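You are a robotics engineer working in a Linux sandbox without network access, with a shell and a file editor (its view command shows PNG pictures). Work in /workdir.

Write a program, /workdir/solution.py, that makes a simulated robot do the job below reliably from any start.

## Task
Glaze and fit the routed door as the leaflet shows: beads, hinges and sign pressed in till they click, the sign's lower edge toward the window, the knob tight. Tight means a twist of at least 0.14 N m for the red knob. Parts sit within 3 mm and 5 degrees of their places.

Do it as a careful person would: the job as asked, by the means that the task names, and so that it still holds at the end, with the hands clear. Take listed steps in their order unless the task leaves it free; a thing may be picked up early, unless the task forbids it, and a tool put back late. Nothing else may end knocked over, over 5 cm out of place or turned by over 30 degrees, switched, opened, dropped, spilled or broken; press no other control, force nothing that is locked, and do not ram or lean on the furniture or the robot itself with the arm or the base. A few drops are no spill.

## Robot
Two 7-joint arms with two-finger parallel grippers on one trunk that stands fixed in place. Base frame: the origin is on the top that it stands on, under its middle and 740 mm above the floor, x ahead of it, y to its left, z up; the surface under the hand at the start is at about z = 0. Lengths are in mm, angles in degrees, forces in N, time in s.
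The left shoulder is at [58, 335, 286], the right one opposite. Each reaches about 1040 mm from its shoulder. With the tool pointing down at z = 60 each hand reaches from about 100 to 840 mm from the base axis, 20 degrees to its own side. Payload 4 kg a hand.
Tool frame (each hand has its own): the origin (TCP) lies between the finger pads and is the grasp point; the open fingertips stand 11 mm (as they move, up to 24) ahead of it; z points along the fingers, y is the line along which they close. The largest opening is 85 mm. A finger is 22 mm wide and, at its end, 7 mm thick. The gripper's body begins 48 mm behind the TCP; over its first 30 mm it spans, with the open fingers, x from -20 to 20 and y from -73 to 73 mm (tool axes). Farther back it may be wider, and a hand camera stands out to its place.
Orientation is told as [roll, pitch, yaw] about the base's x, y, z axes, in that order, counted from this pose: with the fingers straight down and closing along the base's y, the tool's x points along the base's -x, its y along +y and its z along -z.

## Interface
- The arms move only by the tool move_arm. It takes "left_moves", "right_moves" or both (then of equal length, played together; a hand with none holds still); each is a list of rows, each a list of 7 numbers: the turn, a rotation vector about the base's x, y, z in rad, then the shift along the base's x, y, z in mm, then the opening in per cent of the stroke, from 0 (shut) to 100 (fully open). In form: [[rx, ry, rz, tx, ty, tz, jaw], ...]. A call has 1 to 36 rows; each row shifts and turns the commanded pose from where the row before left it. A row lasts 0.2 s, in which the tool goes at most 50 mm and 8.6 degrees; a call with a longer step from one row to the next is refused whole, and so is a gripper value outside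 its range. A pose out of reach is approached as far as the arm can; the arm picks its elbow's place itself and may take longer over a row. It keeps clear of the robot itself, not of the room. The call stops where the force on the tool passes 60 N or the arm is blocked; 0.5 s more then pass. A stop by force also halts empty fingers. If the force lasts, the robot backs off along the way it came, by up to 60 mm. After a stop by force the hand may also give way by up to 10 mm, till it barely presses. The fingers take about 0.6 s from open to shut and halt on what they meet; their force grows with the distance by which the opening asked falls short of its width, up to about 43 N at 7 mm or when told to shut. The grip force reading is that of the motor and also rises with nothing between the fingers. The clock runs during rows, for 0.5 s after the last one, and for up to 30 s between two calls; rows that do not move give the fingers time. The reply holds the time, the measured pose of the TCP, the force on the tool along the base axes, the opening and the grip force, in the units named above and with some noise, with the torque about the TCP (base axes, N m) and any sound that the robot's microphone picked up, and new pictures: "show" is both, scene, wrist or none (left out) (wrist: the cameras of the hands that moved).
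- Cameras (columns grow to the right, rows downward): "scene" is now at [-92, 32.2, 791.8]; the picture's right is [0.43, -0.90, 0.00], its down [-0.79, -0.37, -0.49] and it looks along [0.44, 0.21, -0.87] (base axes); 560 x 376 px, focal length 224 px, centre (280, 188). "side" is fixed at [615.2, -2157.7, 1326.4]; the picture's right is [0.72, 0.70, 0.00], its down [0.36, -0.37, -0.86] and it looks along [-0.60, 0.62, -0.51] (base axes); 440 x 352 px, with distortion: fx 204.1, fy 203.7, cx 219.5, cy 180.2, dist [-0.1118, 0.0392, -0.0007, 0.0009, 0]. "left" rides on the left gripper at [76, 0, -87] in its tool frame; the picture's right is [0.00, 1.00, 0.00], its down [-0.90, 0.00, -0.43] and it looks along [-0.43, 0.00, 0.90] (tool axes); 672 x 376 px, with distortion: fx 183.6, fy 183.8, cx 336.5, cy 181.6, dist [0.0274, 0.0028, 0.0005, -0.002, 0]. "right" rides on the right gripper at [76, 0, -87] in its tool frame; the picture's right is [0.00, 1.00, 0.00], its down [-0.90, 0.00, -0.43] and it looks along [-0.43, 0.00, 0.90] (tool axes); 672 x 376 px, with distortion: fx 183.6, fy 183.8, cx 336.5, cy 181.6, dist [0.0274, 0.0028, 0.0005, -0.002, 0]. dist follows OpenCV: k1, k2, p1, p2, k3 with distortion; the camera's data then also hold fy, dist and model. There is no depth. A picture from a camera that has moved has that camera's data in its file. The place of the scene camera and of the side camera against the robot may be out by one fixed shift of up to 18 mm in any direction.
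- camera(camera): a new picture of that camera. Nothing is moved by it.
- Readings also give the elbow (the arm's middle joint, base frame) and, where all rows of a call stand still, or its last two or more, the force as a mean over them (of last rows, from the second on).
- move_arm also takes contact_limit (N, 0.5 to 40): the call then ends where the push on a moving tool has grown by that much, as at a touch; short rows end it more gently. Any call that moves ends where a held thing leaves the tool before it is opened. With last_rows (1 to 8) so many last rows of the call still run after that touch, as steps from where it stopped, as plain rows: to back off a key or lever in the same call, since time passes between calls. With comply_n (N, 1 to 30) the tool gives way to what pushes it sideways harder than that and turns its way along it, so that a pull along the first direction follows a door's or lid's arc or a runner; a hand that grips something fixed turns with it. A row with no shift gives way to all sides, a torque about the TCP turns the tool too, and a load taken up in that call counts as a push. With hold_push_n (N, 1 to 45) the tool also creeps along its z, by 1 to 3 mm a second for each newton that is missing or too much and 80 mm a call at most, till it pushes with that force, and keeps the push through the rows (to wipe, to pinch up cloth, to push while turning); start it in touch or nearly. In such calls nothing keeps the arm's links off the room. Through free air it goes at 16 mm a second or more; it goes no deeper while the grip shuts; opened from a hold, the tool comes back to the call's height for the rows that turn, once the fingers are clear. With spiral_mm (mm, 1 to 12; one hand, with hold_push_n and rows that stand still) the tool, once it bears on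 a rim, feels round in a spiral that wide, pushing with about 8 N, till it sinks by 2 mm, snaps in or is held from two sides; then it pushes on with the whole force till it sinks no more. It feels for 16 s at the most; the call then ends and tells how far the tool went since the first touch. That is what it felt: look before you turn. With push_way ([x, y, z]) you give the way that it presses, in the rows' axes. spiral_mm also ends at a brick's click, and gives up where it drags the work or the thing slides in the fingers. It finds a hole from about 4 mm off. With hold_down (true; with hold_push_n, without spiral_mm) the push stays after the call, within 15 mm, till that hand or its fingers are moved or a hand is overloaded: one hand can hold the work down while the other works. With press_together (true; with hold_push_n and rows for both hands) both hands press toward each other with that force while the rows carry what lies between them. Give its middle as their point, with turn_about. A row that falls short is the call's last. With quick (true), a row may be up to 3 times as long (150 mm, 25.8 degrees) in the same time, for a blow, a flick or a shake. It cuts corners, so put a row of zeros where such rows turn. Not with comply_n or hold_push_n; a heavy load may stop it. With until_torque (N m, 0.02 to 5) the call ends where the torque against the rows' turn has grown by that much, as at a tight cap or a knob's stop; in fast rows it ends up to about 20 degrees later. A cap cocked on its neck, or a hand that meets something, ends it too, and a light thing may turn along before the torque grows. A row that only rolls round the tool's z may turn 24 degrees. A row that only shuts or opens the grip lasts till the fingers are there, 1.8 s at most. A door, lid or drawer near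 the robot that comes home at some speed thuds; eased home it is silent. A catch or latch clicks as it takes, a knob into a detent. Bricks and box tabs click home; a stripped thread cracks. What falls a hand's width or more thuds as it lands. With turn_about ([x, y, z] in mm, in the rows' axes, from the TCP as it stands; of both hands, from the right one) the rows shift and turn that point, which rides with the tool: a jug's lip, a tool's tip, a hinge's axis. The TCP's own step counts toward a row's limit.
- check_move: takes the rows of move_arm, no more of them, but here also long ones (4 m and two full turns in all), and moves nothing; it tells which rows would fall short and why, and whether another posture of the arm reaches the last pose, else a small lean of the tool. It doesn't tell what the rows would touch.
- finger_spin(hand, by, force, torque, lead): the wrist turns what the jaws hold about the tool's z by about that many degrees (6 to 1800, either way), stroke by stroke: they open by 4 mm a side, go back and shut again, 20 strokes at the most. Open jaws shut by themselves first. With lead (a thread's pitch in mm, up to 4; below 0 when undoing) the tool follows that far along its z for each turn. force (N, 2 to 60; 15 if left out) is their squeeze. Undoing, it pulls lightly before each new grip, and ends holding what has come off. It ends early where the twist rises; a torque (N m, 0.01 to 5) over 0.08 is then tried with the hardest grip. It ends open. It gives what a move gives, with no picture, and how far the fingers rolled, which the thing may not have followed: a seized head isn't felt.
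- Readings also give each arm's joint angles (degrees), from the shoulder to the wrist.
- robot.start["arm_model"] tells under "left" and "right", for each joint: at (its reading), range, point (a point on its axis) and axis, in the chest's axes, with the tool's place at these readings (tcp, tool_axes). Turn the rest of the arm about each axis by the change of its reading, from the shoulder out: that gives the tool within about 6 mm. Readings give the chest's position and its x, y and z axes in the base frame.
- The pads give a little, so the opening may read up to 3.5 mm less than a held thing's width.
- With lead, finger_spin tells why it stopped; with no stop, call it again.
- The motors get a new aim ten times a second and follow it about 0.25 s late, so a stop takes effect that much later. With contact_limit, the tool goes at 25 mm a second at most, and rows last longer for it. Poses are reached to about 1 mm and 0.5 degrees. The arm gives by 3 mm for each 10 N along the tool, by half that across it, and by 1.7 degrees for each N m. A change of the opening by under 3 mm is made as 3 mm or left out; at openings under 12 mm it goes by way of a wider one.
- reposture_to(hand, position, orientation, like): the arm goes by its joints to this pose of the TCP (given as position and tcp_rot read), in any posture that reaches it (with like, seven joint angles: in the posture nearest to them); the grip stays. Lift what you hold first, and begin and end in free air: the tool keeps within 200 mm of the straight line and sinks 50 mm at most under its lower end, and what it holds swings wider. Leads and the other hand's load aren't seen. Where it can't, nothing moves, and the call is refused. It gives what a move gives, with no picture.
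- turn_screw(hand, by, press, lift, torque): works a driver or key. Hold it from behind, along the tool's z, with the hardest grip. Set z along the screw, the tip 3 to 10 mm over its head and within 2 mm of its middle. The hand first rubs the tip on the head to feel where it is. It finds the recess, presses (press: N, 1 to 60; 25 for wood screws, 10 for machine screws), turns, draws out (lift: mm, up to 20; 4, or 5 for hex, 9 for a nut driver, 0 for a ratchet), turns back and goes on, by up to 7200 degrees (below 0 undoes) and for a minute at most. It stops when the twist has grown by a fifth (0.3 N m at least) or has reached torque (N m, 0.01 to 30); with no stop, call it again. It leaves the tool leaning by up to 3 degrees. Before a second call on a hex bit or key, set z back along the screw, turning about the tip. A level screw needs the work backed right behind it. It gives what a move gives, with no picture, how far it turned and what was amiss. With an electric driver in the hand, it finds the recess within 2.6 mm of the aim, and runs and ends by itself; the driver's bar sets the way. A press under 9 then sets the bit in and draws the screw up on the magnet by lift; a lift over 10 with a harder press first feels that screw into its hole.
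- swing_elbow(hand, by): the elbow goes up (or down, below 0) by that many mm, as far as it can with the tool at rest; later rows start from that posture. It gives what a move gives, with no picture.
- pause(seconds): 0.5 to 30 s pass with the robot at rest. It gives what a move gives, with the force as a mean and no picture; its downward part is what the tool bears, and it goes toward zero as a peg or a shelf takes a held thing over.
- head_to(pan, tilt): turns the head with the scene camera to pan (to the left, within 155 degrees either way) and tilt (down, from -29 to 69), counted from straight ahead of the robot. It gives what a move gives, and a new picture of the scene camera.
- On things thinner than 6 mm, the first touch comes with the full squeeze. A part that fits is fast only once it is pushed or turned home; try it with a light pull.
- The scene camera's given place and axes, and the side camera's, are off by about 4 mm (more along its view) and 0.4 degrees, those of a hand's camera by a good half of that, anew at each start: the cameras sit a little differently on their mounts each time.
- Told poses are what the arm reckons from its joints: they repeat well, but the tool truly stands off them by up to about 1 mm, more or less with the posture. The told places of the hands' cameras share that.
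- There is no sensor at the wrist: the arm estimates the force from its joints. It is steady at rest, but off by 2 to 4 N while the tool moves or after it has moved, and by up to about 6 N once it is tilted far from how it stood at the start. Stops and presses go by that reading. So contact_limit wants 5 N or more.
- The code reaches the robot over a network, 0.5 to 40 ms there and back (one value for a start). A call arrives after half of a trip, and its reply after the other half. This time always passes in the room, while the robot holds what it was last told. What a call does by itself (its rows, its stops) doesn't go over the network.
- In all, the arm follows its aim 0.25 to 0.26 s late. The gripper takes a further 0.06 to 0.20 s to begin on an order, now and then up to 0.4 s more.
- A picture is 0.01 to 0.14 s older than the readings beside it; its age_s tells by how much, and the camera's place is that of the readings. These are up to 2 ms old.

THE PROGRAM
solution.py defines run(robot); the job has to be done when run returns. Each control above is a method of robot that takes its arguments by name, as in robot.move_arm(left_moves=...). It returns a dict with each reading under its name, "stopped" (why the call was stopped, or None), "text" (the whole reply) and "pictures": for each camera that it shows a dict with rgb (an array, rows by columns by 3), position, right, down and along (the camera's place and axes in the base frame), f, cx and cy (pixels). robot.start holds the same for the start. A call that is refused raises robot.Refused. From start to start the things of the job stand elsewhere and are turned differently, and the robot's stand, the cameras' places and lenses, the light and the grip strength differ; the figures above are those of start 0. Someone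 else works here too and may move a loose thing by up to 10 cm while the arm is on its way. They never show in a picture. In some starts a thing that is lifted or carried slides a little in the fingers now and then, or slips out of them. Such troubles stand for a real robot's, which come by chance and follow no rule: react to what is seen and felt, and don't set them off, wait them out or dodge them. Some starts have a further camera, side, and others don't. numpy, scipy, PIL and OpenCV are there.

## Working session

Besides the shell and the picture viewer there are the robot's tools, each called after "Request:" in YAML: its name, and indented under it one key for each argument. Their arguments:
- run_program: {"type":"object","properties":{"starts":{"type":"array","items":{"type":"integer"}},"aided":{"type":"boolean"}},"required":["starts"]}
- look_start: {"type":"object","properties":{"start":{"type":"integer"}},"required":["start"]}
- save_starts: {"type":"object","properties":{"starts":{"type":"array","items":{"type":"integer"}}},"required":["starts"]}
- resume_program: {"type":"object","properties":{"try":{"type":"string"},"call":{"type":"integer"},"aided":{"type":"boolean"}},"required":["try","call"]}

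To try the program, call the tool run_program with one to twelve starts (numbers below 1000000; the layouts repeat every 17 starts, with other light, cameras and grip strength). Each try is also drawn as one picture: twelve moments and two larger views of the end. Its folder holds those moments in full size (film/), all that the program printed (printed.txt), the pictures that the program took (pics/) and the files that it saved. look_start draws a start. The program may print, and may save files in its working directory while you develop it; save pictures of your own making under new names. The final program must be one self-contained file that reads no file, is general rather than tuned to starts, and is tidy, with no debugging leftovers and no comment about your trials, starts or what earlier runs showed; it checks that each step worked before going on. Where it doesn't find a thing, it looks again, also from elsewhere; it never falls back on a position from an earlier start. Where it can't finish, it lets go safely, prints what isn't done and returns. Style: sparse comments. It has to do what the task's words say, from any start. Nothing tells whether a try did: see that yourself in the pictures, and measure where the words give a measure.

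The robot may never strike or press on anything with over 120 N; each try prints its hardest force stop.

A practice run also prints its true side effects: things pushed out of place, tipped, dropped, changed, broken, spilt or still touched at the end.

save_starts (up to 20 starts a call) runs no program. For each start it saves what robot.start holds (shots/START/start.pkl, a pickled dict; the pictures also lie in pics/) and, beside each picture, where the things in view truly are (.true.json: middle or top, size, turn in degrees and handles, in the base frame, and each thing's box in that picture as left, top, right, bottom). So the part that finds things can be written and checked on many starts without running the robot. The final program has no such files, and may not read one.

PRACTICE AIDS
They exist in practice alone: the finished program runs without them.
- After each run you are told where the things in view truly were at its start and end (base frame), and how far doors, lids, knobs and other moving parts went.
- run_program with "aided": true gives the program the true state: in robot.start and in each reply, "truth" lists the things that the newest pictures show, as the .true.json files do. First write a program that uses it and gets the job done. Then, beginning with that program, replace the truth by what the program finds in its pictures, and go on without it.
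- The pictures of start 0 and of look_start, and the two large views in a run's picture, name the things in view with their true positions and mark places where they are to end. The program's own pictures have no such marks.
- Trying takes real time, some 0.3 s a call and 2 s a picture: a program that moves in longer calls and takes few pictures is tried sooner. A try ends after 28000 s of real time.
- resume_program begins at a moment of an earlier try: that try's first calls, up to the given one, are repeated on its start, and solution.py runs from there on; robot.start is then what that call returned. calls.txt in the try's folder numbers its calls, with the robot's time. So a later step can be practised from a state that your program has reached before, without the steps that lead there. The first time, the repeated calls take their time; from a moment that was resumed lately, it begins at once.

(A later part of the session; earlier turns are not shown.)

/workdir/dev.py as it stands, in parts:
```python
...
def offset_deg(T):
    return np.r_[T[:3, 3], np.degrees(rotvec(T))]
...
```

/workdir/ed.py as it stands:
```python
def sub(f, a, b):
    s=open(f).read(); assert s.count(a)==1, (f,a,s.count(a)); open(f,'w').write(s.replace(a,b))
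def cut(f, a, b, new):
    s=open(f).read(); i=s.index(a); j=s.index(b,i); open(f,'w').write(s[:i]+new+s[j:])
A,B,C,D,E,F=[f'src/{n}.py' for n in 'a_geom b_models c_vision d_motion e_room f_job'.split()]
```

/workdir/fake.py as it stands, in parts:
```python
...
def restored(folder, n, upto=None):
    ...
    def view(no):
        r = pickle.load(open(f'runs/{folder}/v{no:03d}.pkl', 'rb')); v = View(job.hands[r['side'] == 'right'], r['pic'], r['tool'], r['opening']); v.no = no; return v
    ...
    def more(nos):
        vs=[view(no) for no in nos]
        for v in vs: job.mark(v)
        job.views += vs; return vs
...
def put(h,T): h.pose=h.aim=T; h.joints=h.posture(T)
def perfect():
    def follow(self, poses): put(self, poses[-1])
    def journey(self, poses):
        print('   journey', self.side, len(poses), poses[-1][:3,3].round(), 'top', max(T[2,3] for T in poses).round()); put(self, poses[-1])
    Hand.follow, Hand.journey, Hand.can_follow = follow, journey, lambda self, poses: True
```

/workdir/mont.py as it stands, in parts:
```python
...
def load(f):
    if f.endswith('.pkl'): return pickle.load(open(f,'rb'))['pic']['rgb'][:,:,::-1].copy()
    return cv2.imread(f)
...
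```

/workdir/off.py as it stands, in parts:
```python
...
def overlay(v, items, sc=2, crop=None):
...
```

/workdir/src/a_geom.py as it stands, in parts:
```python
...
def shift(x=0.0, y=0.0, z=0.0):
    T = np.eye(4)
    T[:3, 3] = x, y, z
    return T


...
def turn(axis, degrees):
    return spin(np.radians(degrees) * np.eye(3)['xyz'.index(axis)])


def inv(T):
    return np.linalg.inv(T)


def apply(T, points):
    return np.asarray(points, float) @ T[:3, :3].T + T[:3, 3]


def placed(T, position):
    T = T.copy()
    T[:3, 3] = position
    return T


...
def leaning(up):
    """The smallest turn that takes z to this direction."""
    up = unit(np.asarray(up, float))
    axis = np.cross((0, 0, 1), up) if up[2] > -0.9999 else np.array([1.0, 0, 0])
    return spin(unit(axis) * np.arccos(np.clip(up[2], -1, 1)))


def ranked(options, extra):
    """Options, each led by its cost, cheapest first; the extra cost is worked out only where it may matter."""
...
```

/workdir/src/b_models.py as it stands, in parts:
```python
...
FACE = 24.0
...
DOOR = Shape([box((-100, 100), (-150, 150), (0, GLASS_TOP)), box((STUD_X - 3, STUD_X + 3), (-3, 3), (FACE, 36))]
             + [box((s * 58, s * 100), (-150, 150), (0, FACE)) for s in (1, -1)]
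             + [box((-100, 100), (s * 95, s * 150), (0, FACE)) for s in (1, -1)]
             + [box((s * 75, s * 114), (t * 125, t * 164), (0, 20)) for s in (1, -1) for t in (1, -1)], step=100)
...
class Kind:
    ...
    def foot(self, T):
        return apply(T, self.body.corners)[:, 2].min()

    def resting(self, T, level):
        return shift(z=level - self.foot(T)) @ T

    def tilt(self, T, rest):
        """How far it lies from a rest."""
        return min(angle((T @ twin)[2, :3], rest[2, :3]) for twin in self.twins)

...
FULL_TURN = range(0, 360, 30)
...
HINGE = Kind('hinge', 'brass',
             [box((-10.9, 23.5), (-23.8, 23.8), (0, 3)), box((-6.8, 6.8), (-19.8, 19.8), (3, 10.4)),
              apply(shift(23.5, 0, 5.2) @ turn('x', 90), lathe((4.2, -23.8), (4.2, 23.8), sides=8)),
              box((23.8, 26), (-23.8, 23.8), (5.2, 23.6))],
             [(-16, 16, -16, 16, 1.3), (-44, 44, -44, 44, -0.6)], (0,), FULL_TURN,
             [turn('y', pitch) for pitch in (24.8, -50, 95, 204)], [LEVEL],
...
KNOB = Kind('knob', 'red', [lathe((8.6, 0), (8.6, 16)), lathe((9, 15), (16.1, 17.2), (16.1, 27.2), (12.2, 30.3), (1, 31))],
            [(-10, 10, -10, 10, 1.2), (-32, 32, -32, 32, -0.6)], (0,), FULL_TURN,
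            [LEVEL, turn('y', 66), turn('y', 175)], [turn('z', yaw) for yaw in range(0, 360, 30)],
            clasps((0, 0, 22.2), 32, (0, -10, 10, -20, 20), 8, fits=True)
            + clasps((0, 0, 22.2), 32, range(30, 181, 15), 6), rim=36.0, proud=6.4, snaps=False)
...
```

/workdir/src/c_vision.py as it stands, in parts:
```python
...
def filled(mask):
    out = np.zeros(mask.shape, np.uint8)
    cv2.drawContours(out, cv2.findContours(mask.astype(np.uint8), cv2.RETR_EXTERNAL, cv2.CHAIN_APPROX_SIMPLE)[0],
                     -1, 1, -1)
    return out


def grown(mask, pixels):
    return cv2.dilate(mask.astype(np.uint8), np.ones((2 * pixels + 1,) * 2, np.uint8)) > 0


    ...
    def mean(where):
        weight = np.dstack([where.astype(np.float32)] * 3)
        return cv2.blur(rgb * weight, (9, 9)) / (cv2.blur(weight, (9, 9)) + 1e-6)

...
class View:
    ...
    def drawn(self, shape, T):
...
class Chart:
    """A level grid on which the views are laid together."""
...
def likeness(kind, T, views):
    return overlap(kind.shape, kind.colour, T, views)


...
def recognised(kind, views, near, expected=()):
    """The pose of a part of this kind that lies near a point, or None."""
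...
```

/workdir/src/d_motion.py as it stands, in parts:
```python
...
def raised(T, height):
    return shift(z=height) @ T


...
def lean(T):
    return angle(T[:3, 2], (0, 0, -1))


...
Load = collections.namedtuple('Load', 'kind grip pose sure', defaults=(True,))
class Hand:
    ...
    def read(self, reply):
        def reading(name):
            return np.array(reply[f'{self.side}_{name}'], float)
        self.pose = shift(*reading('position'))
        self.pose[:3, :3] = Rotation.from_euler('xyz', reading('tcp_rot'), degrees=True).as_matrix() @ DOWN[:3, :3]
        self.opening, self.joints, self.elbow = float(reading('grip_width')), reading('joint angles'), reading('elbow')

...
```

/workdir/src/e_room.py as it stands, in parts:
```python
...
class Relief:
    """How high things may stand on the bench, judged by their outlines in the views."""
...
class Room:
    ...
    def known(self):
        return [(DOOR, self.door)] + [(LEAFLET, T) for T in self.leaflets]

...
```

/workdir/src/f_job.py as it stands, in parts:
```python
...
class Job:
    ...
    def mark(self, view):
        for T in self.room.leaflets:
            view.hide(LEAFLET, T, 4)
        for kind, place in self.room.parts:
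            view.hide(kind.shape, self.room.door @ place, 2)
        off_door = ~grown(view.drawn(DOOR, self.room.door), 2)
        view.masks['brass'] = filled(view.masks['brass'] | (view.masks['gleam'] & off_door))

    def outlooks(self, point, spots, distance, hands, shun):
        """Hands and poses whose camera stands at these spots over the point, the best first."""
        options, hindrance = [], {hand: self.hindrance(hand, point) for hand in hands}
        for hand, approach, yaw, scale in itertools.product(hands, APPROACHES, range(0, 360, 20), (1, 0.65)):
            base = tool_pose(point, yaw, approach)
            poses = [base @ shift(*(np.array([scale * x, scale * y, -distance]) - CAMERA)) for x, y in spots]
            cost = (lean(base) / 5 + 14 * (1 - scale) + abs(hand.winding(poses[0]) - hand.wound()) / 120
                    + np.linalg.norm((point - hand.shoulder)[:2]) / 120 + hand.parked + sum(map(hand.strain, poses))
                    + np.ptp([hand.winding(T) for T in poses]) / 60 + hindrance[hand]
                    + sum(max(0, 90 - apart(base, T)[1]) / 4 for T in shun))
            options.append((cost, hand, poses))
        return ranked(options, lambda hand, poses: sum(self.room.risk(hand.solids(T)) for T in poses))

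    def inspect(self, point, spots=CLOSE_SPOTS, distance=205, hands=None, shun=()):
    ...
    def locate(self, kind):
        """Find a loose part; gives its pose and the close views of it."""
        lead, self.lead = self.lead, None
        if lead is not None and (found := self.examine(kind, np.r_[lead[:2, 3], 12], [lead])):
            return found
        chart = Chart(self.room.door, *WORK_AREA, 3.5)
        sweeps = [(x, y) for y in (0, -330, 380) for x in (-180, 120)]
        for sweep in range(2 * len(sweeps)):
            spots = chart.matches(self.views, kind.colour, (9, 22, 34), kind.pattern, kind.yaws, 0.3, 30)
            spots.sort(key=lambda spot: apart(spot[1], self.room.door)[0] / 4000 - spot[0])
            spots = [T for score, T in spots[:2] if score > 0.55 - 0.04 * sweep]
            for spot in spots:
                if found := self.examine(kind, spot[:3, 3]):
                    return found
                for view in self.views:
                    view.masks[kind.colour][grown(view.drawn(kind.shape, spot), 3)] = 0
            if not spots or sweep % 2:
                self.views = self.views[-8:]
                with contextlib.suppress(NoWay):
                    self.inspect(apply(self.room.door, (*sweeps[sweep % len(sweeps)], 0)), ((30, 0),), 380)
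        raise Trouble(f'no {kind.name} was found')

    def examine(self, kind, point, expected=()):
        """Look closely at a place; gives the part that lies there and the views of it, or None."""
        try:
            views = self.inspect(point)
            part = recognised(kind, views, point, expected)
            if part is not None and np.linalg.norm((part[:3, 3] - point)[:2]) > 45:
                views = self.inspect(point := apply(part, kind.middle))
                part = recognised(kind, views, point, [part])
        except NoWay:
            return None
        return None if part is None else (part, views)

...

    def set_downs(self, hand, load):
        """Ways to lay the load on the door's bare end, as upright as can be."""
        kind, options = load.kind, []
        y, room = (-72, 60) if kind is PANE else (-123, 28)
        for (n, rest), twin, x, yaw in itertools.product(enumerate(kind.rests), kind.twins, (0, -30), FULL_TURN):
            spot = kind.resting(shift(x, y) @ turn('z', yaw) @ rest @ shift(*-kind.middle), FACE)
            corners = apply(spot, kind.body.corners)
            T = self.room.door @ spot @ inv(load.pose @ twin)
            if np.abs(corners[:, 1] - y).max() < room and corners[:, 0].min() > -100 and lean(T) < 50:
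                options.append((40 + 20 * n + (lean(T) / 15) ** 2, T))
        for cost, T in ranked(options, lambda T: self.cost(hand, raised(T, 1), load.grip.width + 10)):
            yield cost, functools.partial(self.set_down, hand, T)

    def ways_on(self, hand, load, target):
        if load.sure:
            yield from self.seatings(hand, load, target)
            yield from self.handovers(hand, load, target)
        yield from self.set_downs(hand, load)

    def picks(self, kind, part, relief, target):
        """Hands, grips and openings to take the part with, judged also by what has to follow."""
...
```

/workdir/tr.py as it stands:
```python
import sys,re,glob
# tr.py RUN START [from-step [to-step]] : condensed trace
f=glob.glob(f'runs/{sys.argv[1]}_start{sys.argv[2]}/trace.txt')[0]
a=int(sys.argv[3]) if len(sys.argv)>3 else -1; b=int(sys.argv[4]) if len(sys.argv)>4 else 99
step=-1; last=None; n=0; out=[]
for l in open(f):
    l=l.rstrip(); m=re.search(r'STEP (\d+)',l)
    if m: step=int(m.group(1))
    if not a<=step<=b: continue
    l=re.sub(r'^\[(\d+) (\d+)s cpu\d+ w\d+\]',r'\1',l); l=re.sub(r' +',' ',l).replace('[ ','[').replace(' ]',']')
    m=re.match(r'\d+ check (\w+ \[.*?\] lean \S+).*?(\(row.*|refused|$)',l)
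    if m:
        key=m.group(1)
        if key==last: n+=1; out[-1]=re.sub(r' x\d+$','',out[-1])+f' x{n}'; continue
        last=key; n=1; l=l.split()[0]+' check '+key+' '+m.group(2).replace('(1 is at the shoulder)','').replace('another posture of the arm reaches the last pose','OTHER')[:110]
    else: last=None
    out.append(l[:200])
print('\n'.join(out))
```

```bash
cd /workdir; python3 tr.py 028 14 7 | grep -v swivel | cut -c1-170 | head -40; python3 tr.py 028 32 3 | grep -v swivel | cut -c1-300 | head -60
```

```text
574 STEP 7 hinge
591 found hinge [316.43 825.24 10.16] [-36.64 3.07 166.62] like 0.91 [79, 80, 81]
591 pick left cost 49.65 lean 23.20 offset 0 fits False 62
597 pregrasp 82 [-0.47 0.11 0.44 -0.05 0.32 -0.16] like 0.91 0.92
600 shut 47.90 off [0.46 0.35 -0.06]
600 set down
602 TROUBLE the hinge slipped out of the left hand
632 found hinge [237.78 734.86 12.27] [-141.79 -84.48 -30.14] like 0.87 [86, 87, 88]
632 pick left cost 100.19 lean 0.00 offset 0 fits False 62
635 pregrasp 89 [-0.6 -0.33 -0.05 0.02 -0.04 -0.27] like 0.88 0.87
638 shut 47.90 off [0.16 -0.34 -0.24]
638 set down
676 found hinge [348.66 202.41 36.27] [114.15 -113.95 24.26] like 0.90 [94, 95, 96]
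676 pick left cost 100.14 lean 0.00 offset 0 fits False 62
679 pregrasp 97 [-0.38 0.27 -0.06 0.01 0.02 0.04] like 0.88 0.90
682 shut 47.90 off [0.16 0.1 -0.36]
682 set down
705 found hinge [349.67 203.31 36.27] [114.09 -114. 24.25] like 0.92 [101, 102, 103]
705 pick left cost 100.24 lean 0.00 offset 0 fits False 62
709 pregrasp 104 [-0.53 0.2 -0.1 0.01 0.08 0.22] like 0.90 0.90
712 shut 47.90 off [-0.28 -0.39 -0.4]
712 set down
735 found hinge [349.62 202.32 36.73] [118.13 -118.66 14.15] like 0.82 [108, 109, 110]
735 pick left cost 100.42 lean 8.86 offset 0 fits False 62
738 pregrasp 111 [-1.68 0.81 0.13 -0.12 0.05 -0.89] like 0.84 0.88
741 shut 47.90 off [-1.08 -0.21 -0.34]
741 set down
764 found hinge [348.9 200.64 37.3] [120.23 -118.62 14.44] like 0.90 [115, 116, 117]
764 pick left cost 100.48 lean 9.71 offset 0 fits False 62
767 pregrasp 118 [-1.91 0.85 0.18 -0.03 0.03 -0.23] like 0.82 0.88
770 shut 47.90 off [-0.16 0.11 -0.46]
770 set down
795 found hinge [348.92 201.37 36.27] [113.91 -114.16 24.21] like 0.88 [122, 123, 124]
795 pick left cost 100.24 lean 0.00 offset 0 fits False 62
799 pregrasp 125 [-0.62 0.02 -0.08 0.01 0.08 -0.07] like 0.87 0.89
802 shut 47.90 off [-0.53 -0.17 0.42]
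802 set down
825 found hinge [348.88 203.27 36.27] [114.18 -113.93 24.27] like 0.91 [129, 130, 131]
825 pick left cost 100.14 lean 0.00 offset 0 fits False 62
828 pregrasp 132 [-0.31 0.05 -0.08 0.01 0.04 -0.02] like 0.88 0.88
215 STEP 3 short bead
232 found short bead [306. -206.1 5.5] [-22.22 -115.34 115.34] like 0.96 [33, 34, 35] 2.95
232 pick right cost 32.64 lean 6.00 offset 34 fits False 31
232 pick right cost 32.64 lean 6.00 offset -34 fits False 31
232 pick right cost 33.54 lean 0.00 offset -34 fits False 31
232 pick right cost 33.54 lean 0.00 offset 34 fits False 31
232 pick left cost 71.92 lean 6.00 offset 34 fits False 31
237 pick left cost 71.92 lean 6.00 offset -34 fits False 31
237 pick left cost 72.08 lean 6.00 offset -34 fits False 31
237 pick left cost 72.08 lean 6.00 offset 34 fits False 31
237 drag left [-35. 0. 0.] 2.73 12.00 15.00
238 drag left [-35. 0. 0.] 2.75 12.00 30.00
239 drag left [-35. 0. 0.] 3.05 0.00 45.00
240 drag left [-35. 0. 0.] 3.44 12.00 0.00
241 drag left [24.75 -24.75 0.] 4.43 24.00 0.00
255 TROUBLE the short bead could not be reached
256 check right [140.74 -29.06 190.] lean 0.00 (row 4: the arm would meet the other arm; short by 21.0 mm and 3.0 degrees; no clear posture reaches the last  x8
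280 found short bead [326.29 -223.1 5.5] [88.82 -17.1 -17.1] like 0.96 [36, 37, 38] 3.27
280 pick right cost 31.89 lean 0.00 offset -34 fits False 31
289 pick right cost 31.89 lean 0.00 offset 34 fits False 31
289 pick right cost 37.25 lean 0.00 offset 34 fits False 31
296 pregrasp 39 [-0.68 -0.66 0.04 0.01 -0.05 0.09] like 0.89 0.97
299 shut 17.20 off [-0.17 0.14 -0.16]
299 handover [230. 140. 95.] offset -16 pitch 0.00
309 hop refused right [250.61 75.63 150.05] [76. 16. -1. 135. 96. 21. -172.] [83. 22. 0. 136. 110. 28. 146.]
309 handover [230. 140. 95.] offset 16 pitch 0.00
326 swung 40 [1.15 -0.43 -1.83 0.06 0.96 0.04] like [np.float64(0.92), np.float64(0.95)]
328 pregrasp 42 [-0.97 0.04 0.25 -0. 0.07 -0.31] like 0.93 0.95
331 shut 11.20 off [0.21 0.02 -0.27]
346 in hand 43 [-0. -0.01 0.31] like 0.92 0.92
346 door [-2.84 -1.34 -0.07] 0.11
348 in 1 [-0.11 0.11 -0.48 0.03 -0.02 -0.15]
349 wall 0.30 stopped in row 9 (left hand): the force
351 down [0.28 2.33 1.47] stopped in row 7 (left hand): the force
353 side [0.35 -1. 2.47]
354 >> heard: snap
354 end [-0.63 -0.85 -0.84 0.3 0.3 -0.05]
356 STEP 4 short bead
369 found short bead [67.72 -133.72 5.5] [-33.75 -107.34 107.34] like 0.97 [44, 45, 46] 3.04
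369 pick left cost 44.67 lean 12.00 offset -34 fits False 31
377 pregrasp 47 [-1.64 -0.57 0.34 0. 0.03 -0.05] like 0.90 0.95
380 shut 16.70 off [0.1 -0.38 0.11]
380 handover [300. 140. 95.] offset 0 pitch 6.00
382 handover [300. 140. 95.] offset 0 pitch 6.00
382 handover [300. 140. 95.] offset 0 pitch 6.00
382 handover [300. 140. 95.] offset 0 pitch 6.00
382 handover [230. 140. 95.] offset 0 pitch 6.00
382 handover [230. 140. 95.] offset 0 pitch 6.00
382 handover [230. 140. 95.] offset 0 pitch 6.00
382 handover [230. 140. 95.] offset 0 pitch 6.00
382 set down
382 set down
382 TROUBLE found no way on with the part in hand
382 handover [300. 140. 95.] offset 0 pitch 6.00
382 handover [300. 140. 95.] offset 0 pitch 6.00
382 handover [300. 140. 95.] offset 0 pitch 6.00
382 handover [300. 140. 95.] offset 0 pitch 6.00
382 handover [230. 140. 95.] offset 0 pitch 6.00
382 handover [230. 140. 95.] offset 0 pitch 6.00
382 handover [230. 140. 95.] offset 0 pitch 6.00
```

```bash
cd /workdir; cat > t23.py <<'EOF'
exec(open('fake.py').read()); perfect()
job,(kind,tg),more=restored('028_start27',6); ims=[]
for nos in ([83,84,85],[115,116,117]):
    vs=more(nos); near=np.array((348,70,30.)); part=recognised(kind,vs,near)
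    if part is not None: p2=part; print(offset_deg(part),[likeness(kind,part,[v]) for v in vs])
    else: print('none',[likeness(kind,p2,[v]) for v in vs])
    row=[]
    for v in vs:
        a=overlay(v,[(kind.shape,p2)],4,70); v.rgb=(v.masks['brass']*200)[...,None].repeat(3,2); row.append(np.vstack([a,overlay(v,[(kind.shape,p2)],4,70)]))
    ims.append(np.hstack(row))
cv2.imwrite('v/a.png',np.hstack(ims))
EOF
python3 t23.py
```

```text
[ 348.66   70.06   36.27 -113.8  -114.25  -24.19] [np.float64(0.7543343146876023), np.float64(0.8435735636001328), np.float64(0.8909438775510204)]
none [np.float64(0.7584943371085943), np.float64(0.8309114927344782), np.float64(0.6422250316055625)]
```

View /workdir/v/a.png

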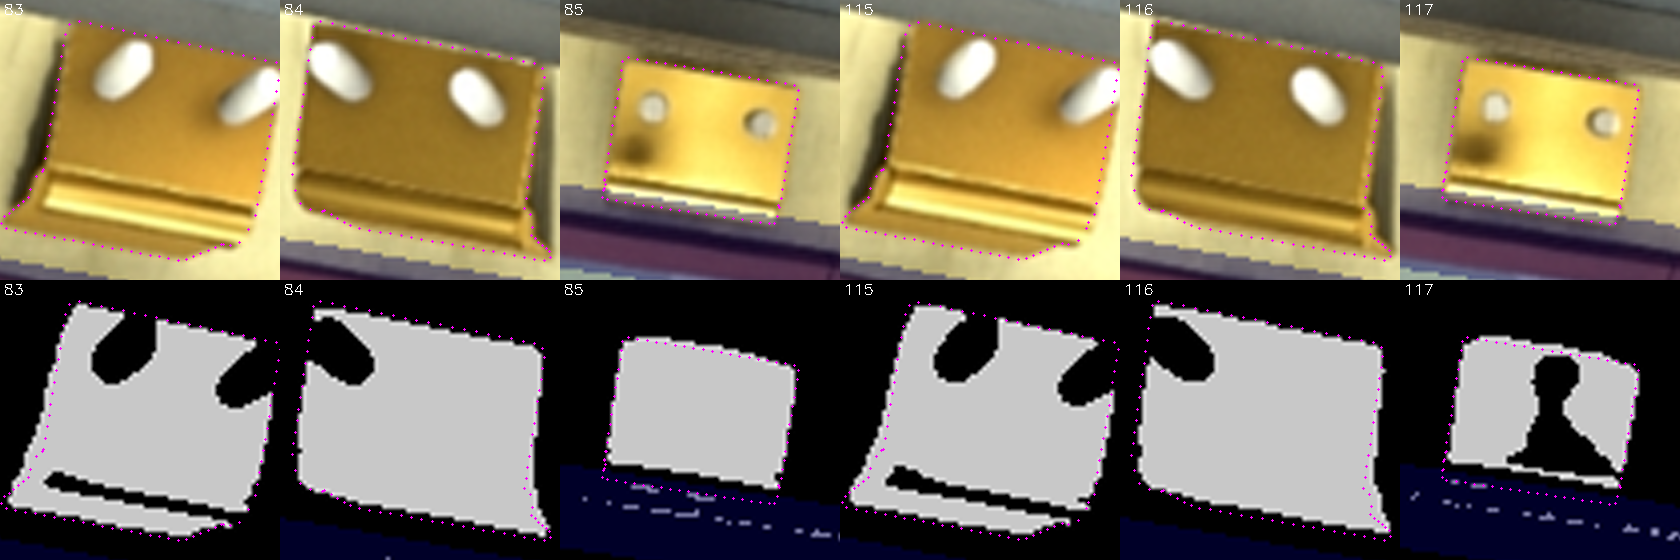

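```bash
cd /workdir; cat > e1.py <<'EOF'
from ed import *
cut(F,"        off_door = ~grown(","    def outlooks(",'''        brass = view.masks['brass']
        between = cv2.morphologyEx(brass, cv2.MORPH_CLOSE, cv2.getStructuringElement(cv2.MORPH_ELLIPSE, (15, 15))) > 0
        off_door = ~grown(view.drawn(DOOR, self.room.door), 2)
        view.masks['brass'] = filled(brass | (view.masks['gleam'] & (between | off_door)))

''')
cut(F,"        for (n, rest), twin, x, yaw in itertools.product(enumerate(kind.rests)","        for cost, T in ranked(options, lambda T: self.cost(hand, raised(T, 1)",'''        rests = [(20 * n + abs(slant) / 2, turn('y', slant) @ rest) for n, rest in enumerate(kind.rests)
                 for slant in (0, -12, 12, -24, 24)[:5 if n and kind in (HINGE, KNOB) else 1]]
        for (cost, rest), twin, x, yaw in itertools.product(rests, kind.twins, (0, -30), FULL_TURN):
            spot = kind.resting(shift(x, y) @ turn('z', yaw) @ rest @ shift(*-kind.middle), FACE)
            corners = apply(spot, kind.body.corners)
            T = self.room.door @ spot @ inv(load.pose @ twin)
            if np.abs(corners[:, 1] - y).max() < room and corners[:, 0].min() > -100 and lean(T) < 50:
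                options.append((40 + cost + (lean(T) / 15) ** 2, T))
''')
cut(F,"        if lead is not None and (found","        chart = Chart(self.room.door, *WORK",'''        for again in (False, True) * (lead is not None):
            if found := self.examine(kind, np.r_[lead[:2, 3], 12], [lead], [self.views[-1].tool] * again):
                return found
''')
sub(F,"def examine(self, kind, point, expected=()):","def examine(self, kind, point, expected=(), shun=()):")
sub(F,"            views = self.inspect(point)\n","            views = self.inspect(point, shun=shun)\n")
EOF
python3 e1.py; python3 t23.py; cat > t24.py <<'EOF'
exec(open('fake.py').read()); perfect()
# hull of the hinge's section and the turning points between its rests
P=HINGE.body.corners[:,[0,2]]; H=ConvexHull(P); print(P[H.vertices].round(1))
vol=[ConvexHull(s).volume for s in HINGE.shape.solids]; com=sum(v*s.mean(0) for v,s in zip(vol,HINGE.shape.solids))/sum(vol); print(com)
print([(a,round(float(apply(turn('y',a),com)[2]-HINGE.foot(turn('y',a))),1)) for a in range(0,360,8)])
def plan(folder,n,nos,near):
    job,(kind,tg),more=restored(folder,n); vs=more(nos); part=recognised(kind,vs,np.array(near,float)); put(vs[-1].hand,vs[-1].tool)
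    rel=Relief(Chart(shift(*part[:2, 3]), (-180, 180), (-180, 180), 2.5), vs, job.views, job.room.known() + [(kind.body, part)])
    for k in range(4):
        t=time.time(); cost,hand,p,grip,op=next(job.picks(kind,part,rel,tg)); T=p@grip.tool
        hand.load=Load(kind,grip,inv(grip.tool)); c,act=next(job.ways_on(hand,hand.load,tg))
        print(round(cost,1),hand.side,'lean',round(lean(T)),grip.fits,act.func.__name__,round(c,1),round(time.time()-t)); 
        if act.func.__name__!='set_down': break
        new=act.args[1]@hand.load.pose; hand.load=None; tilts=[kind.tilt(new,r) for r in kind.rests]; print('   lean',round(lean(act.args[1])),np.round(tilts))
        rest=kind.rests[np.argmin(tilts)]; part=kind.resting(placed(inv(leaning(new[:3,:3]@rest[2,:3]))@new,new[:3,3]),FACE); rel=job.room.relief
plan('028_start27',6,[83,84,85],(348,70,30))
plan('028_start27',6,[79,80,81],(360,499,10))
plan('028_start27',6,[118,119,120],(535,637,10))
plan('028_start14',7,[86,87,88],(237,734,10))
EOF
python3 t24.py
```

```text
[ 348.64   70.08   36.27 -113.84 -114.22  -24.2 ] [np.float64(0.8522875816993464), np.float64(0.8724810042946812), np.float64(0.9532949456174025)]
[ 348.12   69.64   36.27 -113.9  -114.16  -24.21] [np.float64(0.8752886836027713), np.float64(0.8591731266149871), np.float64(0.9439899307740718)]
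[[ 23.8  23.6]
 [ -6.8  10.4]
 [-10.9   3. ]
 [-10.9   0. ]
 [ -1.5 -10.5]
 [  1.5 -10.5]
 [ 23.5   0. ]
 [ 26.5   2.2]
 [ 27.7   5.2]
 [ 26.   23.6]]
[10.21  0.    5.62]
[(0, 16.1), (8, 14.8), (16, 13.1), (24, 11.2), (32, 11.8), (40, 13.0), (48, 14.4), (56, 15.4), (64, 16.1), (72, 16.8), (80, 17.3), (88, 17.5), (96, 17.6), (104, 19.7), (112, 21.4), (120, 22.7), (128, 23.5), (136, 23.9), (144, 23.8), (152, 23.3), (160, 22.3), (168, 20.9), (176, 19.0), (184, 17.0), (192, 14.8), (200, 12.2), (208, 12.2), (216, 13.9), (224, 15.3), (232, 16.3), (240, 17.1), (248, 18.6), (256, 19.8), (264, 20.7), (272, 21.3), (280, 21.8), (288, 21.8), (296, 21.4), (304, 20.6), (312, 19.5), (320, 19.9), (328, 19.9), (336, 19.5), (344, 18.7), (352, 17.6)]
91.8 right lean 36 False set_down 82.5 1
   lean 46 [ 99.  24. 169.  82.]
50.9 left lean 50 True set_down 43.1 1
   lean 25 [  0.  75.  70. 179.]
2.3 left lean 19 True seat 0.0 0
123.2 left lean 36 False set_down 84.2 1
   lean 46 [ 99.  24. 169.  82.]
12.6 left lean 38 True seat 0.0 0
71.3 left lean 2 False set_down 60.0 1
   lean 2 [ 75.   0. 145. 106.]
9.0 left lean 38 True seat 0.0 0
100.2 left lean 0 False set_down 100.0 0
   lean 0 [179. 106. 109.   0.]
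92.3 right lean 36 False set_down 81.4 1
   lean 46 [ 99.  24. 169.  82.]
60.4 left lean 2 False set_down 60.0 1
   lean 2 [ 75.   0. 145. 106.]
58.5 right lean 38 False set_down 47.8 1
   lean 37 [  0.  75.  70. 179.]
```

```bash
cd /workdir; python3 tr.py 028 19 8 | grep -v swivel | grep -v spin | cut -c1-170 | head -50;  python3 tr.py 028 18 3 4 | grep -v swivel | cut -c1-170 | grep -E 'found|pick|TROUBLE|set down|handover|STEP|check' | head -70
```

```text
453 STEP 8 knob
465 found knob [99.6 -82.25 0.] [-0. -0. 9.15] like 0.97 [69, 70, 71]
465 pick left cost 2.69 lean 10.00 offset 0 fits True 46
470 pregrasp 72 [0.3 0.07 -0.14 -0.06 0.03 -0.37] like 0.96 0.96
473 shut 31.70 off [0.21 0.17 -0.16]
475 TROUBLE the knob slipped out of the left hand
495 found knob [130.1 64.5 31.25] [171.61 34.75 1.52] like 0.95 [76, 77, 78]
495 pick right cost 83.20 lean 5.00 offset 0 fits False 46
506 pregrasp 79 [-0.71 -0.51 -0.11 0.05 0.01 -0.07] like 0.92 0.93
509 shut 32.30 off [-0.43 0.06 -0.29]
509 set down
529 found knob [350.76 86. 55.25] [150.17 -94.71 -6.86] like 0.89 [80, 81, 82]
529 pick left cost 82.23 lean 5.00 offset 0 fits False 46
532 pregrasp 83 [-3.15 0.62 -0.08 0.02 0.01 -0.26] like 0.89 0.93
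534 met [0.7 0.08 2.62]
535 TROUBLE a finger met something beside the knob
545 found knob [348.35 92.21 16.83] [17.9 -0.84 24.2] like 0.88 [84, 85, 86]
545 pick right cost 2.02 lean 17.79 offset 0 fits True 46
554 pregrasp 87 [-5.59 -0.36 1.7 -0.03 0. -0.08] like 0.74 0.89
557 shut 32.30 off [0.06 1.11 0.03]
561 in hand 88 [0. -0. -2.87] like 0.81 0.82
561 door [0. 0.54 -0.14] 0.09
562 at [0.26 0.13 -4.7 -0.1 -0.2 -0.13] stopped in row 9 (right hand): the force
562 end [0.12 -0.2 4.7 -0.1 0.2 0.13]
570 >> stopped: the jaws are shut, and hold nothing
572 >> stopped: the jaws are shut, and hold nothing
574 >> stopped: the jaws are shut, and hold nothing
576 >> stopped: the jaws are shut, and hold nothing
578 >> stopped: the jaws are shut, and hold nothing
580 >> stopped: the jaws are shut, and hold nothing
582 >> stopped: the jaws are shut, and hold nothing
584 >> stopped: the jaws are shut, and hold nothing
586 >> stopped: the jaws are shut, and hold nothing
588 >> stopped: the jaws are shut, and hold nothing
590 >> stopped: the jaws are shut, and hold nothing
592 >> stopped: the jaws are shut, and hold nothing
594 >> stopped: the jaws are shut, and hold nothing
596 >> stopped: the jaws are shut, and hold nothing
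598 >> stopped: the jaws are shut, and hold nothing
600 >> stopped: the jaws are shut, and hold nothing
602 >> stopped: the jaws are shut, and hold nothing
604 >> stopped: the jaws are shut, and hold nothing
606 >> stopped: the jaws are shut, and hold nothing
608 >> stopped: the jaws are shut, and hold nothing
610 >> stopped: the jaws are shut, and hold nothing
612 >> stopped: the jaws are shut, and hold nothing
614 >> stopped: the jaws are shut, and hold nothing
616 >> stopped: the jaws are shut, and hold nothing
618 >> stopped: the jaws are shut, and hold nothing
620 >> stopped: the jaws are shut, and hold nothing
154 STEP 3 short bead
168 found short bead [246.04 -37.07 5.5] [-87.61 -24.26 24.26] like 0.97 [26, 27, 28] 2.74
168 pick right cost 20.07 lean 0.00 offset -34 fits False 31
175 handover [370. 0. 95.] offset 0 pitch 12.00
179 TROUBLE the short bead slipped out of the right hand
188 found short bead [206.13 -53.01 8.5] [0. -0. 67.35] like 0.93 [30, 31, 32] 1.00
188 pick right cost 40.05 lean 0.00 offset 0 fits True 25
194 set down
210 found short bead [252.52 187.01 32.5] [0. -0. -0.15] like 0.90 [34, 35, 36] 0.10
210 pick left cost 3.81 lean 12.00 offset 0 fits True 25
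258 found short bead [251.91 400.04 24.75] [0.04 -179.84 -0.27] like 0.87 [39, 40, 41] 0.73
267 pick left cost 88.35 lean 6.00 offset -34 fits False 25
274 handover [370. 0. 95.] offset 34 pitch 90.00
276 TROUBLE the short bead slipped out of the left hand
286 found short bead [255.39 386.97 29.78] [-90.3 -10.47 -7.28] like 0.95 [43, 44, 45] 2.02
286 pick left cost 54.58 lean 14.74 offset 34 fits False 31
293 handover [370. 0. 95.] offset 0 pitch 0.00
296 TROUBLE the short bead slipped out of the left hand
306 found short bead [261.1 296.18 35.8] [-88.26 -18.47 9.97] like 0.96 [47, 48, 49] 0.38
306 pick right cost 21.40 lean 5.47 offset -34 fits False 31
317 handover [370. 0. 95.] offset 0 pitch 12.00
364 STEP 4 short bead
374 found short bead [470.63 0.05 5.5] [64.83 75.8 75.8] like 0.96 [55, 56, 57] 2.68
374 pick left cost 19.33 lean 0.00 offset -34 fits False 31
382 handover [370. 0. 95.] offset 16 pitch 0.00
```

```bash
cd /workdir; python3 tr.py 028 19 8 | grep -v swivel | sed -n '22,34p;80,110p' | cut -c1-170; python3 tr.py 028 18 3 3 | grep -v swivel | sed -n 1,50p | cut -c1-170;  python3 tr.py 028 18 5 | grep -v swivel | cut -c1-170 | grep -E 'found|pick|TROUBLE|set down|handover|STEP|check' | head -30; python3 tr.py 028 18 8 | grep spin | awk 'NR%8==1' | cut -c1-150
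```

```text
561 door [0. 0.54 -0.14] 0.09
562 at [0.26 0.13 -4.7 -0.1 -0.2 -0.13] stopped in row 9 (right hand): the force
562 end [0.12 -0.2 4.7 -0.1 0.2 0.13]
570 >> stopped: the jaws are shut, and hold nothing
570 spin 0.00 the jaws are shut, and hold nothing [-0.2 0.11 0.37 -0.1 0. -0.03] -15.20
572 >> stopped: the jaws are shut, and hold nothing
572 spin 0.00 the jaws are shut, and hold nothing [-0.12 0.06 -0.33 -0.1 0.1 -0.03] -15.20
574 >> stopped: the jaws are shut, and hold nothing
574 spin 0.00 the jaws are shut, and hold nothing [-0.34 0.07 0.37 0.3 -0. -0.03] -15.00
576 >> stopped: the jaws are shut, and hold nothing
576 spin 0.00 the jaws are shut, and hold nothing [0.52 0.16 -0.43 -0.1 0.1 0.07] -15.20
578 >> stopped: the jaws are shut, and hold nothing
578 spin 0.00 the jaws are shut, and hold nothing [0.42 -0.02 -0.23 -0.1 0.1 0.07] -15.30
624 spin 0.00 the jaws are shut, and hold nothing [-0.56 0.09 0.07 0. 0.1 -0.33] -14.90
626 >> stopped: the jaws are shut, and hold nothing
626 spin 0.00 the jaws are shut, and hold nothing [0.45 -0.15 -0.03 0. 0.1 -0.03] -15.20
628 >> stopped: the jaws are shut, and hold nothing
628 spin 0.00 the jaws are shut, and hold nothing [-0.51 0.17 -0.03 0. 0.1 -0.03] -15.20
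630 TROUBLE the knob could not be tightened
639 found knob [282.13 183.56 31.86] [60.57 45.01 -93.27] like 0.88 [89, 90, 91]
639 pick right cost 57.46 lean 21.00 offset 0 fits False 46
645 pregrasp 92 [-0.71 -0.57 -0.23 -0.32 0.03 0.83] like 0.88 0.88
648 shut 31.40 off [0.3 0.52 0.48]
648 set down
670 found knob [349.24 85.82 24.] [-0. 0. 135.47] like 0.87 [93, 94, 95]
670 pick right cost 0.03 lean 0.00 offset 0 fits True 46
673 pregrasp 96 [0.3 -0.14 0.01 0. 0. -0.06] like 0.87 0.86
676 shut 32.00 off [0.22 -0.12 -0.36]
682 in hand 97 [-0. 0. -0.71] like 0.89 0.90
682 door [0.09 -0.37 0.02] 0.06
683 at [-0.28 -0.18 -6.09 0.1 0.1 -0.01] stopped in row 9 (right hand): the force
683 end [-0.22 0.24 6.09 0.1 -0.1 0.01]
690 spin 120.00 [0.07 -0.03 0.67 -0.12 -0.21 119.89] -111.10
692 spin 120.00 [0.25 -0.72 1.17 0.21 -0.12 120.09] -113.80
694 spin 120.00 [0.15 -0.89 -0.83 -0.27 0.02 120.19] -114.70
696 spin 120.00 [0.13 -0.53 -0.03 0.15 -0.23 119.99] -114.50
698 spin 120.00 [0.18 -0.44 0.27 -0.06 -0.1 119.79] -114.70
700 spin 120.00 [-0.34 -1.53 0.47 0.12 0.21 120.09] -115.40
702 spin 120.00 [-0.26 -0.19 0.77 -0.1 0.06 119.99] -115.40
704 spin 120.00 [0.26 -0.49 0.77 -0.06 -0.1 120.09] -115.50
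706 spin 120.00 [0.31 -1.21 0.87 0.27 -0.02 119.89] -115.40
708 spin 120.00 [-0.16 -0.83 1.27 -0.17 -0.04 119.99] -115.70
710 spin 120.00 [0.06 -0.84 -0.03 0.27 -0.02 119.89] -115.60
712 spin 120.00 [0.03 -0.7 -0.03 -0.23 -0.15 119.89] -115.80
154 STEP 3 short bead
168 found short bead [246.04 -37.07 5.5] [-87.61 -24.26 24.26] like 0.97 [26, 27, 28] 2.74
168 pick right cost 20.07 lean 0.00 offset -34 fits False 31
172 pregrasp 29 [-0.13 -0.31 -0.12 -0. -0.13 -0.19] like 0.97 0.98
175 shut 16.70 off [0.32 0.26 -0.22]
175 handover [370. 0. 95.] offset 0 pitch 12.00
179 >> stopped (right hand): the held thing left the tool; the commanded pose is now the measured one
179 TROUBLE the short bead slipped out of the right hand
188 found short bead [206.13 -53.01 8.5] [0. -0. 67.35] like 0.93 [30, 31, 32] 1.00
188 pick right cost 40.05 lean 0.00 offset 0 fits True 25
191 pregrasp 33 [-0.34 -0.48 0.01 -0. -0.03 0.1] like 0.96 0.95
194 shut 10.80 off [0.39 -0.53 -0.09]
194 set down
210 found short bead [252.52 187.01 32.5] [0. -0. -0.15] like 0.90 [34, 35, 36] 0.10
210 pick left cost 3.81 lean 12.00 offset 0 fits True 25
215 joints right [241. -643. 300.] [-10. 12. 61. 100. -11. 74. -76.]
220 pregrasp 37 [-0.62 0.34 0.17 0.05 0.09 0.19] like 0.89 0.89
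223 shut 11.20 off [-0.28 0.04 0.55]
227 in hand 38 [-0. -0.02 0.57] like 0.88 0.89
227 door [-1.69 0.18 0.16] 0.08
229 in -1 [-0.24 0.1 -0.04 -0.18 0.12 0.04]
230 wall -1.59 stopped in row 10 (left hand): the force
232 down [-1.19 3. 0.16] stopped in row 8 (left hand): the force
234 side [-1.6 -1.7 1.16]
237 side [-2. -2.2 -1.54] stopped in row 7 (left hand): the force
238 end [-1.9 -1.67 -2.7 0.1 -0.4 -0.22]
245 touch -0.46
247 secure short bead -0.56 False
258 found short bead [251.91 400.04 24.75] [0.04 -179.84 -0.27] like 0.87 [39, 40, 41] 0.73
264 touch -0.46
266 secure short bead -0.56 False
267 pick left cost 88.35 lean 6.00 offset -34 fits False 25
270 pregrasp 42 [-0. -0.31 -0.02 0.04 0. 0.36] like 0.92 0.93
273 shut 11.20 off [-0.23 -0.14 -1.22]
274 handover [370. 0. 95.] offset 34 pitch 90.00
276 TROUBLE the short bead slipped out of the left hand
286 found short bead [255.39 386.97 29.78] [-90.3 -10.47 -7.28] like 0.95 [43, 44, 45] 2.02
286 pick left cost 54.58 lean 14.74 offset 34 fits False 31
290 pregrasp 46 [-1.54 -0.39 0.34 0.02 -0. 0.07] like 0.94 0.96
293 shut 17.20 off [-0.66 -0.42 0.18]
293 handover [370. 0. 95.] offset 0 pitch 0.00
296 >> stopped (left hand): the held thing left the tool; the commanded pose is now the measured one
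296 TROUBLE the short bead slipped out of the left hand
306 found short bead [261.1 296.18 35.8] [-88.26 -18.47 9.97] like 0.96 [47, 48, 49] 0.38
306 pick right cost 21.40 lean 5.47 offset -34 fits False 31
314 pregrasp 50 [0.07 -0.49 0.01 0. -0.01 -0.04] like 0.91 0.93
317 shut 17.20 off [-0.89 0.21 -0.45]
317 handover [370. 0. 95.] offset 0 pitch 12.00
333 swung 51 [0.85 -0.38 0.11 0.03 -0.6 -0.19] like [np.float64(0.95), np.float64(0.96)]
335 pregrasp 53 [-0.14 0. -0.01 -0.06 -0.06 -0.09] like 0.95 0.96
429 STEP 5 sign
441 found sign [112.26 53.06 5.8] [-0. -0. -18.95] like 0.89 [63, 64, 65]
441 pick left cost 5.17 lean 12.00 offset 0 fits True 40
463 STEP 6 hinge
473 found hinge [287.48 550.86 10.16] [3.61 24.62 -16.43] like 0.91 [68, 69, 70]
473 pick left cost 2.57 lean 24.80 offset 0 fits True 54
490 STEP 7 hinge
499 found hinge [385.14 586.9 10.16] [31.26 9.84 -142.18] like 0.91 [73, 74, 75]
499 pick left cost 40.97 lean 11.20 offset 0 fits False 62
505 set down
524 found hinge [251.32 168.92 34.16] [-19.42 19.47 88.34] like 0.91 [77, 78, 79]
524 pick right cost 2.66 lean 18.80 offset 0 fits True 54
543 STEP 8 knob
553 found knob [375.59 -136.66 0.] [-0. 0. 38.99] like 0.96 [82, 83, 84]
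553 pick right cost 2.29 lean 0.00 offset 0 fits True 46
644 TROUBLE the right hand fell short by 0 mm and 28 degrees
671 found knob [170.25 310.74 27.78] [0.69 -2.02 6.67] like 0.83 [87, 88, 89]
696 TROUBLE the right hand fell short by 1 mm and 17 degrees
720 found knob [169.55 310.61 27.7] [-0.13 0.96 7.95] like 0.81 [90, 91, 92]
773 TROUBLE the right hand fell short by 1 mm and 17 degrees
799 found knob [170.37 310.23 26.29] [0.26 1.43 -9.14] like 0.79 [93, 94, 95]
824 TROUBLE the right hand fell short by 1 mm and 19 degrees
851 found knob [171.89 310.3 26.28] [4.16 0.54 -174.37] like 0.82 [96, 97, 98]
866 TROUBLE the right hand fell short by 1 mm and 20 degrees
892 found knob [170.97 310.74 25.91] [1.41 -0.9 21.65] like 0.79 [99, 100, 101]
911 TROUBLE the right hand fell short by 1 mm and 19 degrees
936 found knob [171.01 309.75 25.98] [-0.71 -0.5 -20.74] like 0.82 [102, 103, 104]
985 TROUBLE the right hand fell short by 1 mm and 17 degrees
1011 found knob [170.04 310.63 24.] [0. 0. -14.87] like 0.80 [105, 106, 107]
1029 TROUBLE the right hand fell short by 0 mm and 18 degrees
571 spin 80.00 [-0.56 -0.16 0.97 0.56 -0.18 55.17] -97.30
587 spin 80.00 [-0.72 -0.48 -0.33 0.21 -0.07 17.97] -37.90
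603 spin 0.00 the wrist has no room to roll [-0.31 0.21 0.07 0.2 0. 0.47] -20.90
619 spin 52.00 the arm has no room for the strokes [-0.81 -0.53 -0.63 0.42 0.09 52.37] -83.40
635 spin 30.00 the arm has no room for the strokes [0.1 0.1 -0.03 0.1 0.02 22.47] -57.50
691 spin 0.00 the wrist has no room to roll [-0.01 -0.16 0.27 0.1 0. 0.07] -97.80
744 spin 0.00 the wrist has no room to roll [-0.08 -0.04 -0.23 -0.1 -0.3 0.17] -95.90
760 spin 0.00 the wrist has no room to roll [0.03 0.35 -0.73 -0.1 0.4 0.17] -84.20
817 spin 11.00 the arm has no room for the strokes [-0.23 -0.21 0.17 0.28 0.23 10.97] -113.40
950 spin 0.00 the wrist has no room to roll [0.21 -0.12 -0.13 0. 0.1 -0.13] -95.90
966 spin 30.00 the arm has no room for the strokes [-0.43 0.57 -0.43 0.12 -0.07 30.07] -105.40
982 spin 10.00 the arm has no room for the strokes [-0.45 -0.25 0.07 -0.08 -0.21 10.57] -86.00
1075 spin 2.00 the twist at the wrist rose to the torque asked for [0.01 -0.75 0.37 -0.2 -0.01 4.87] -33.70
```

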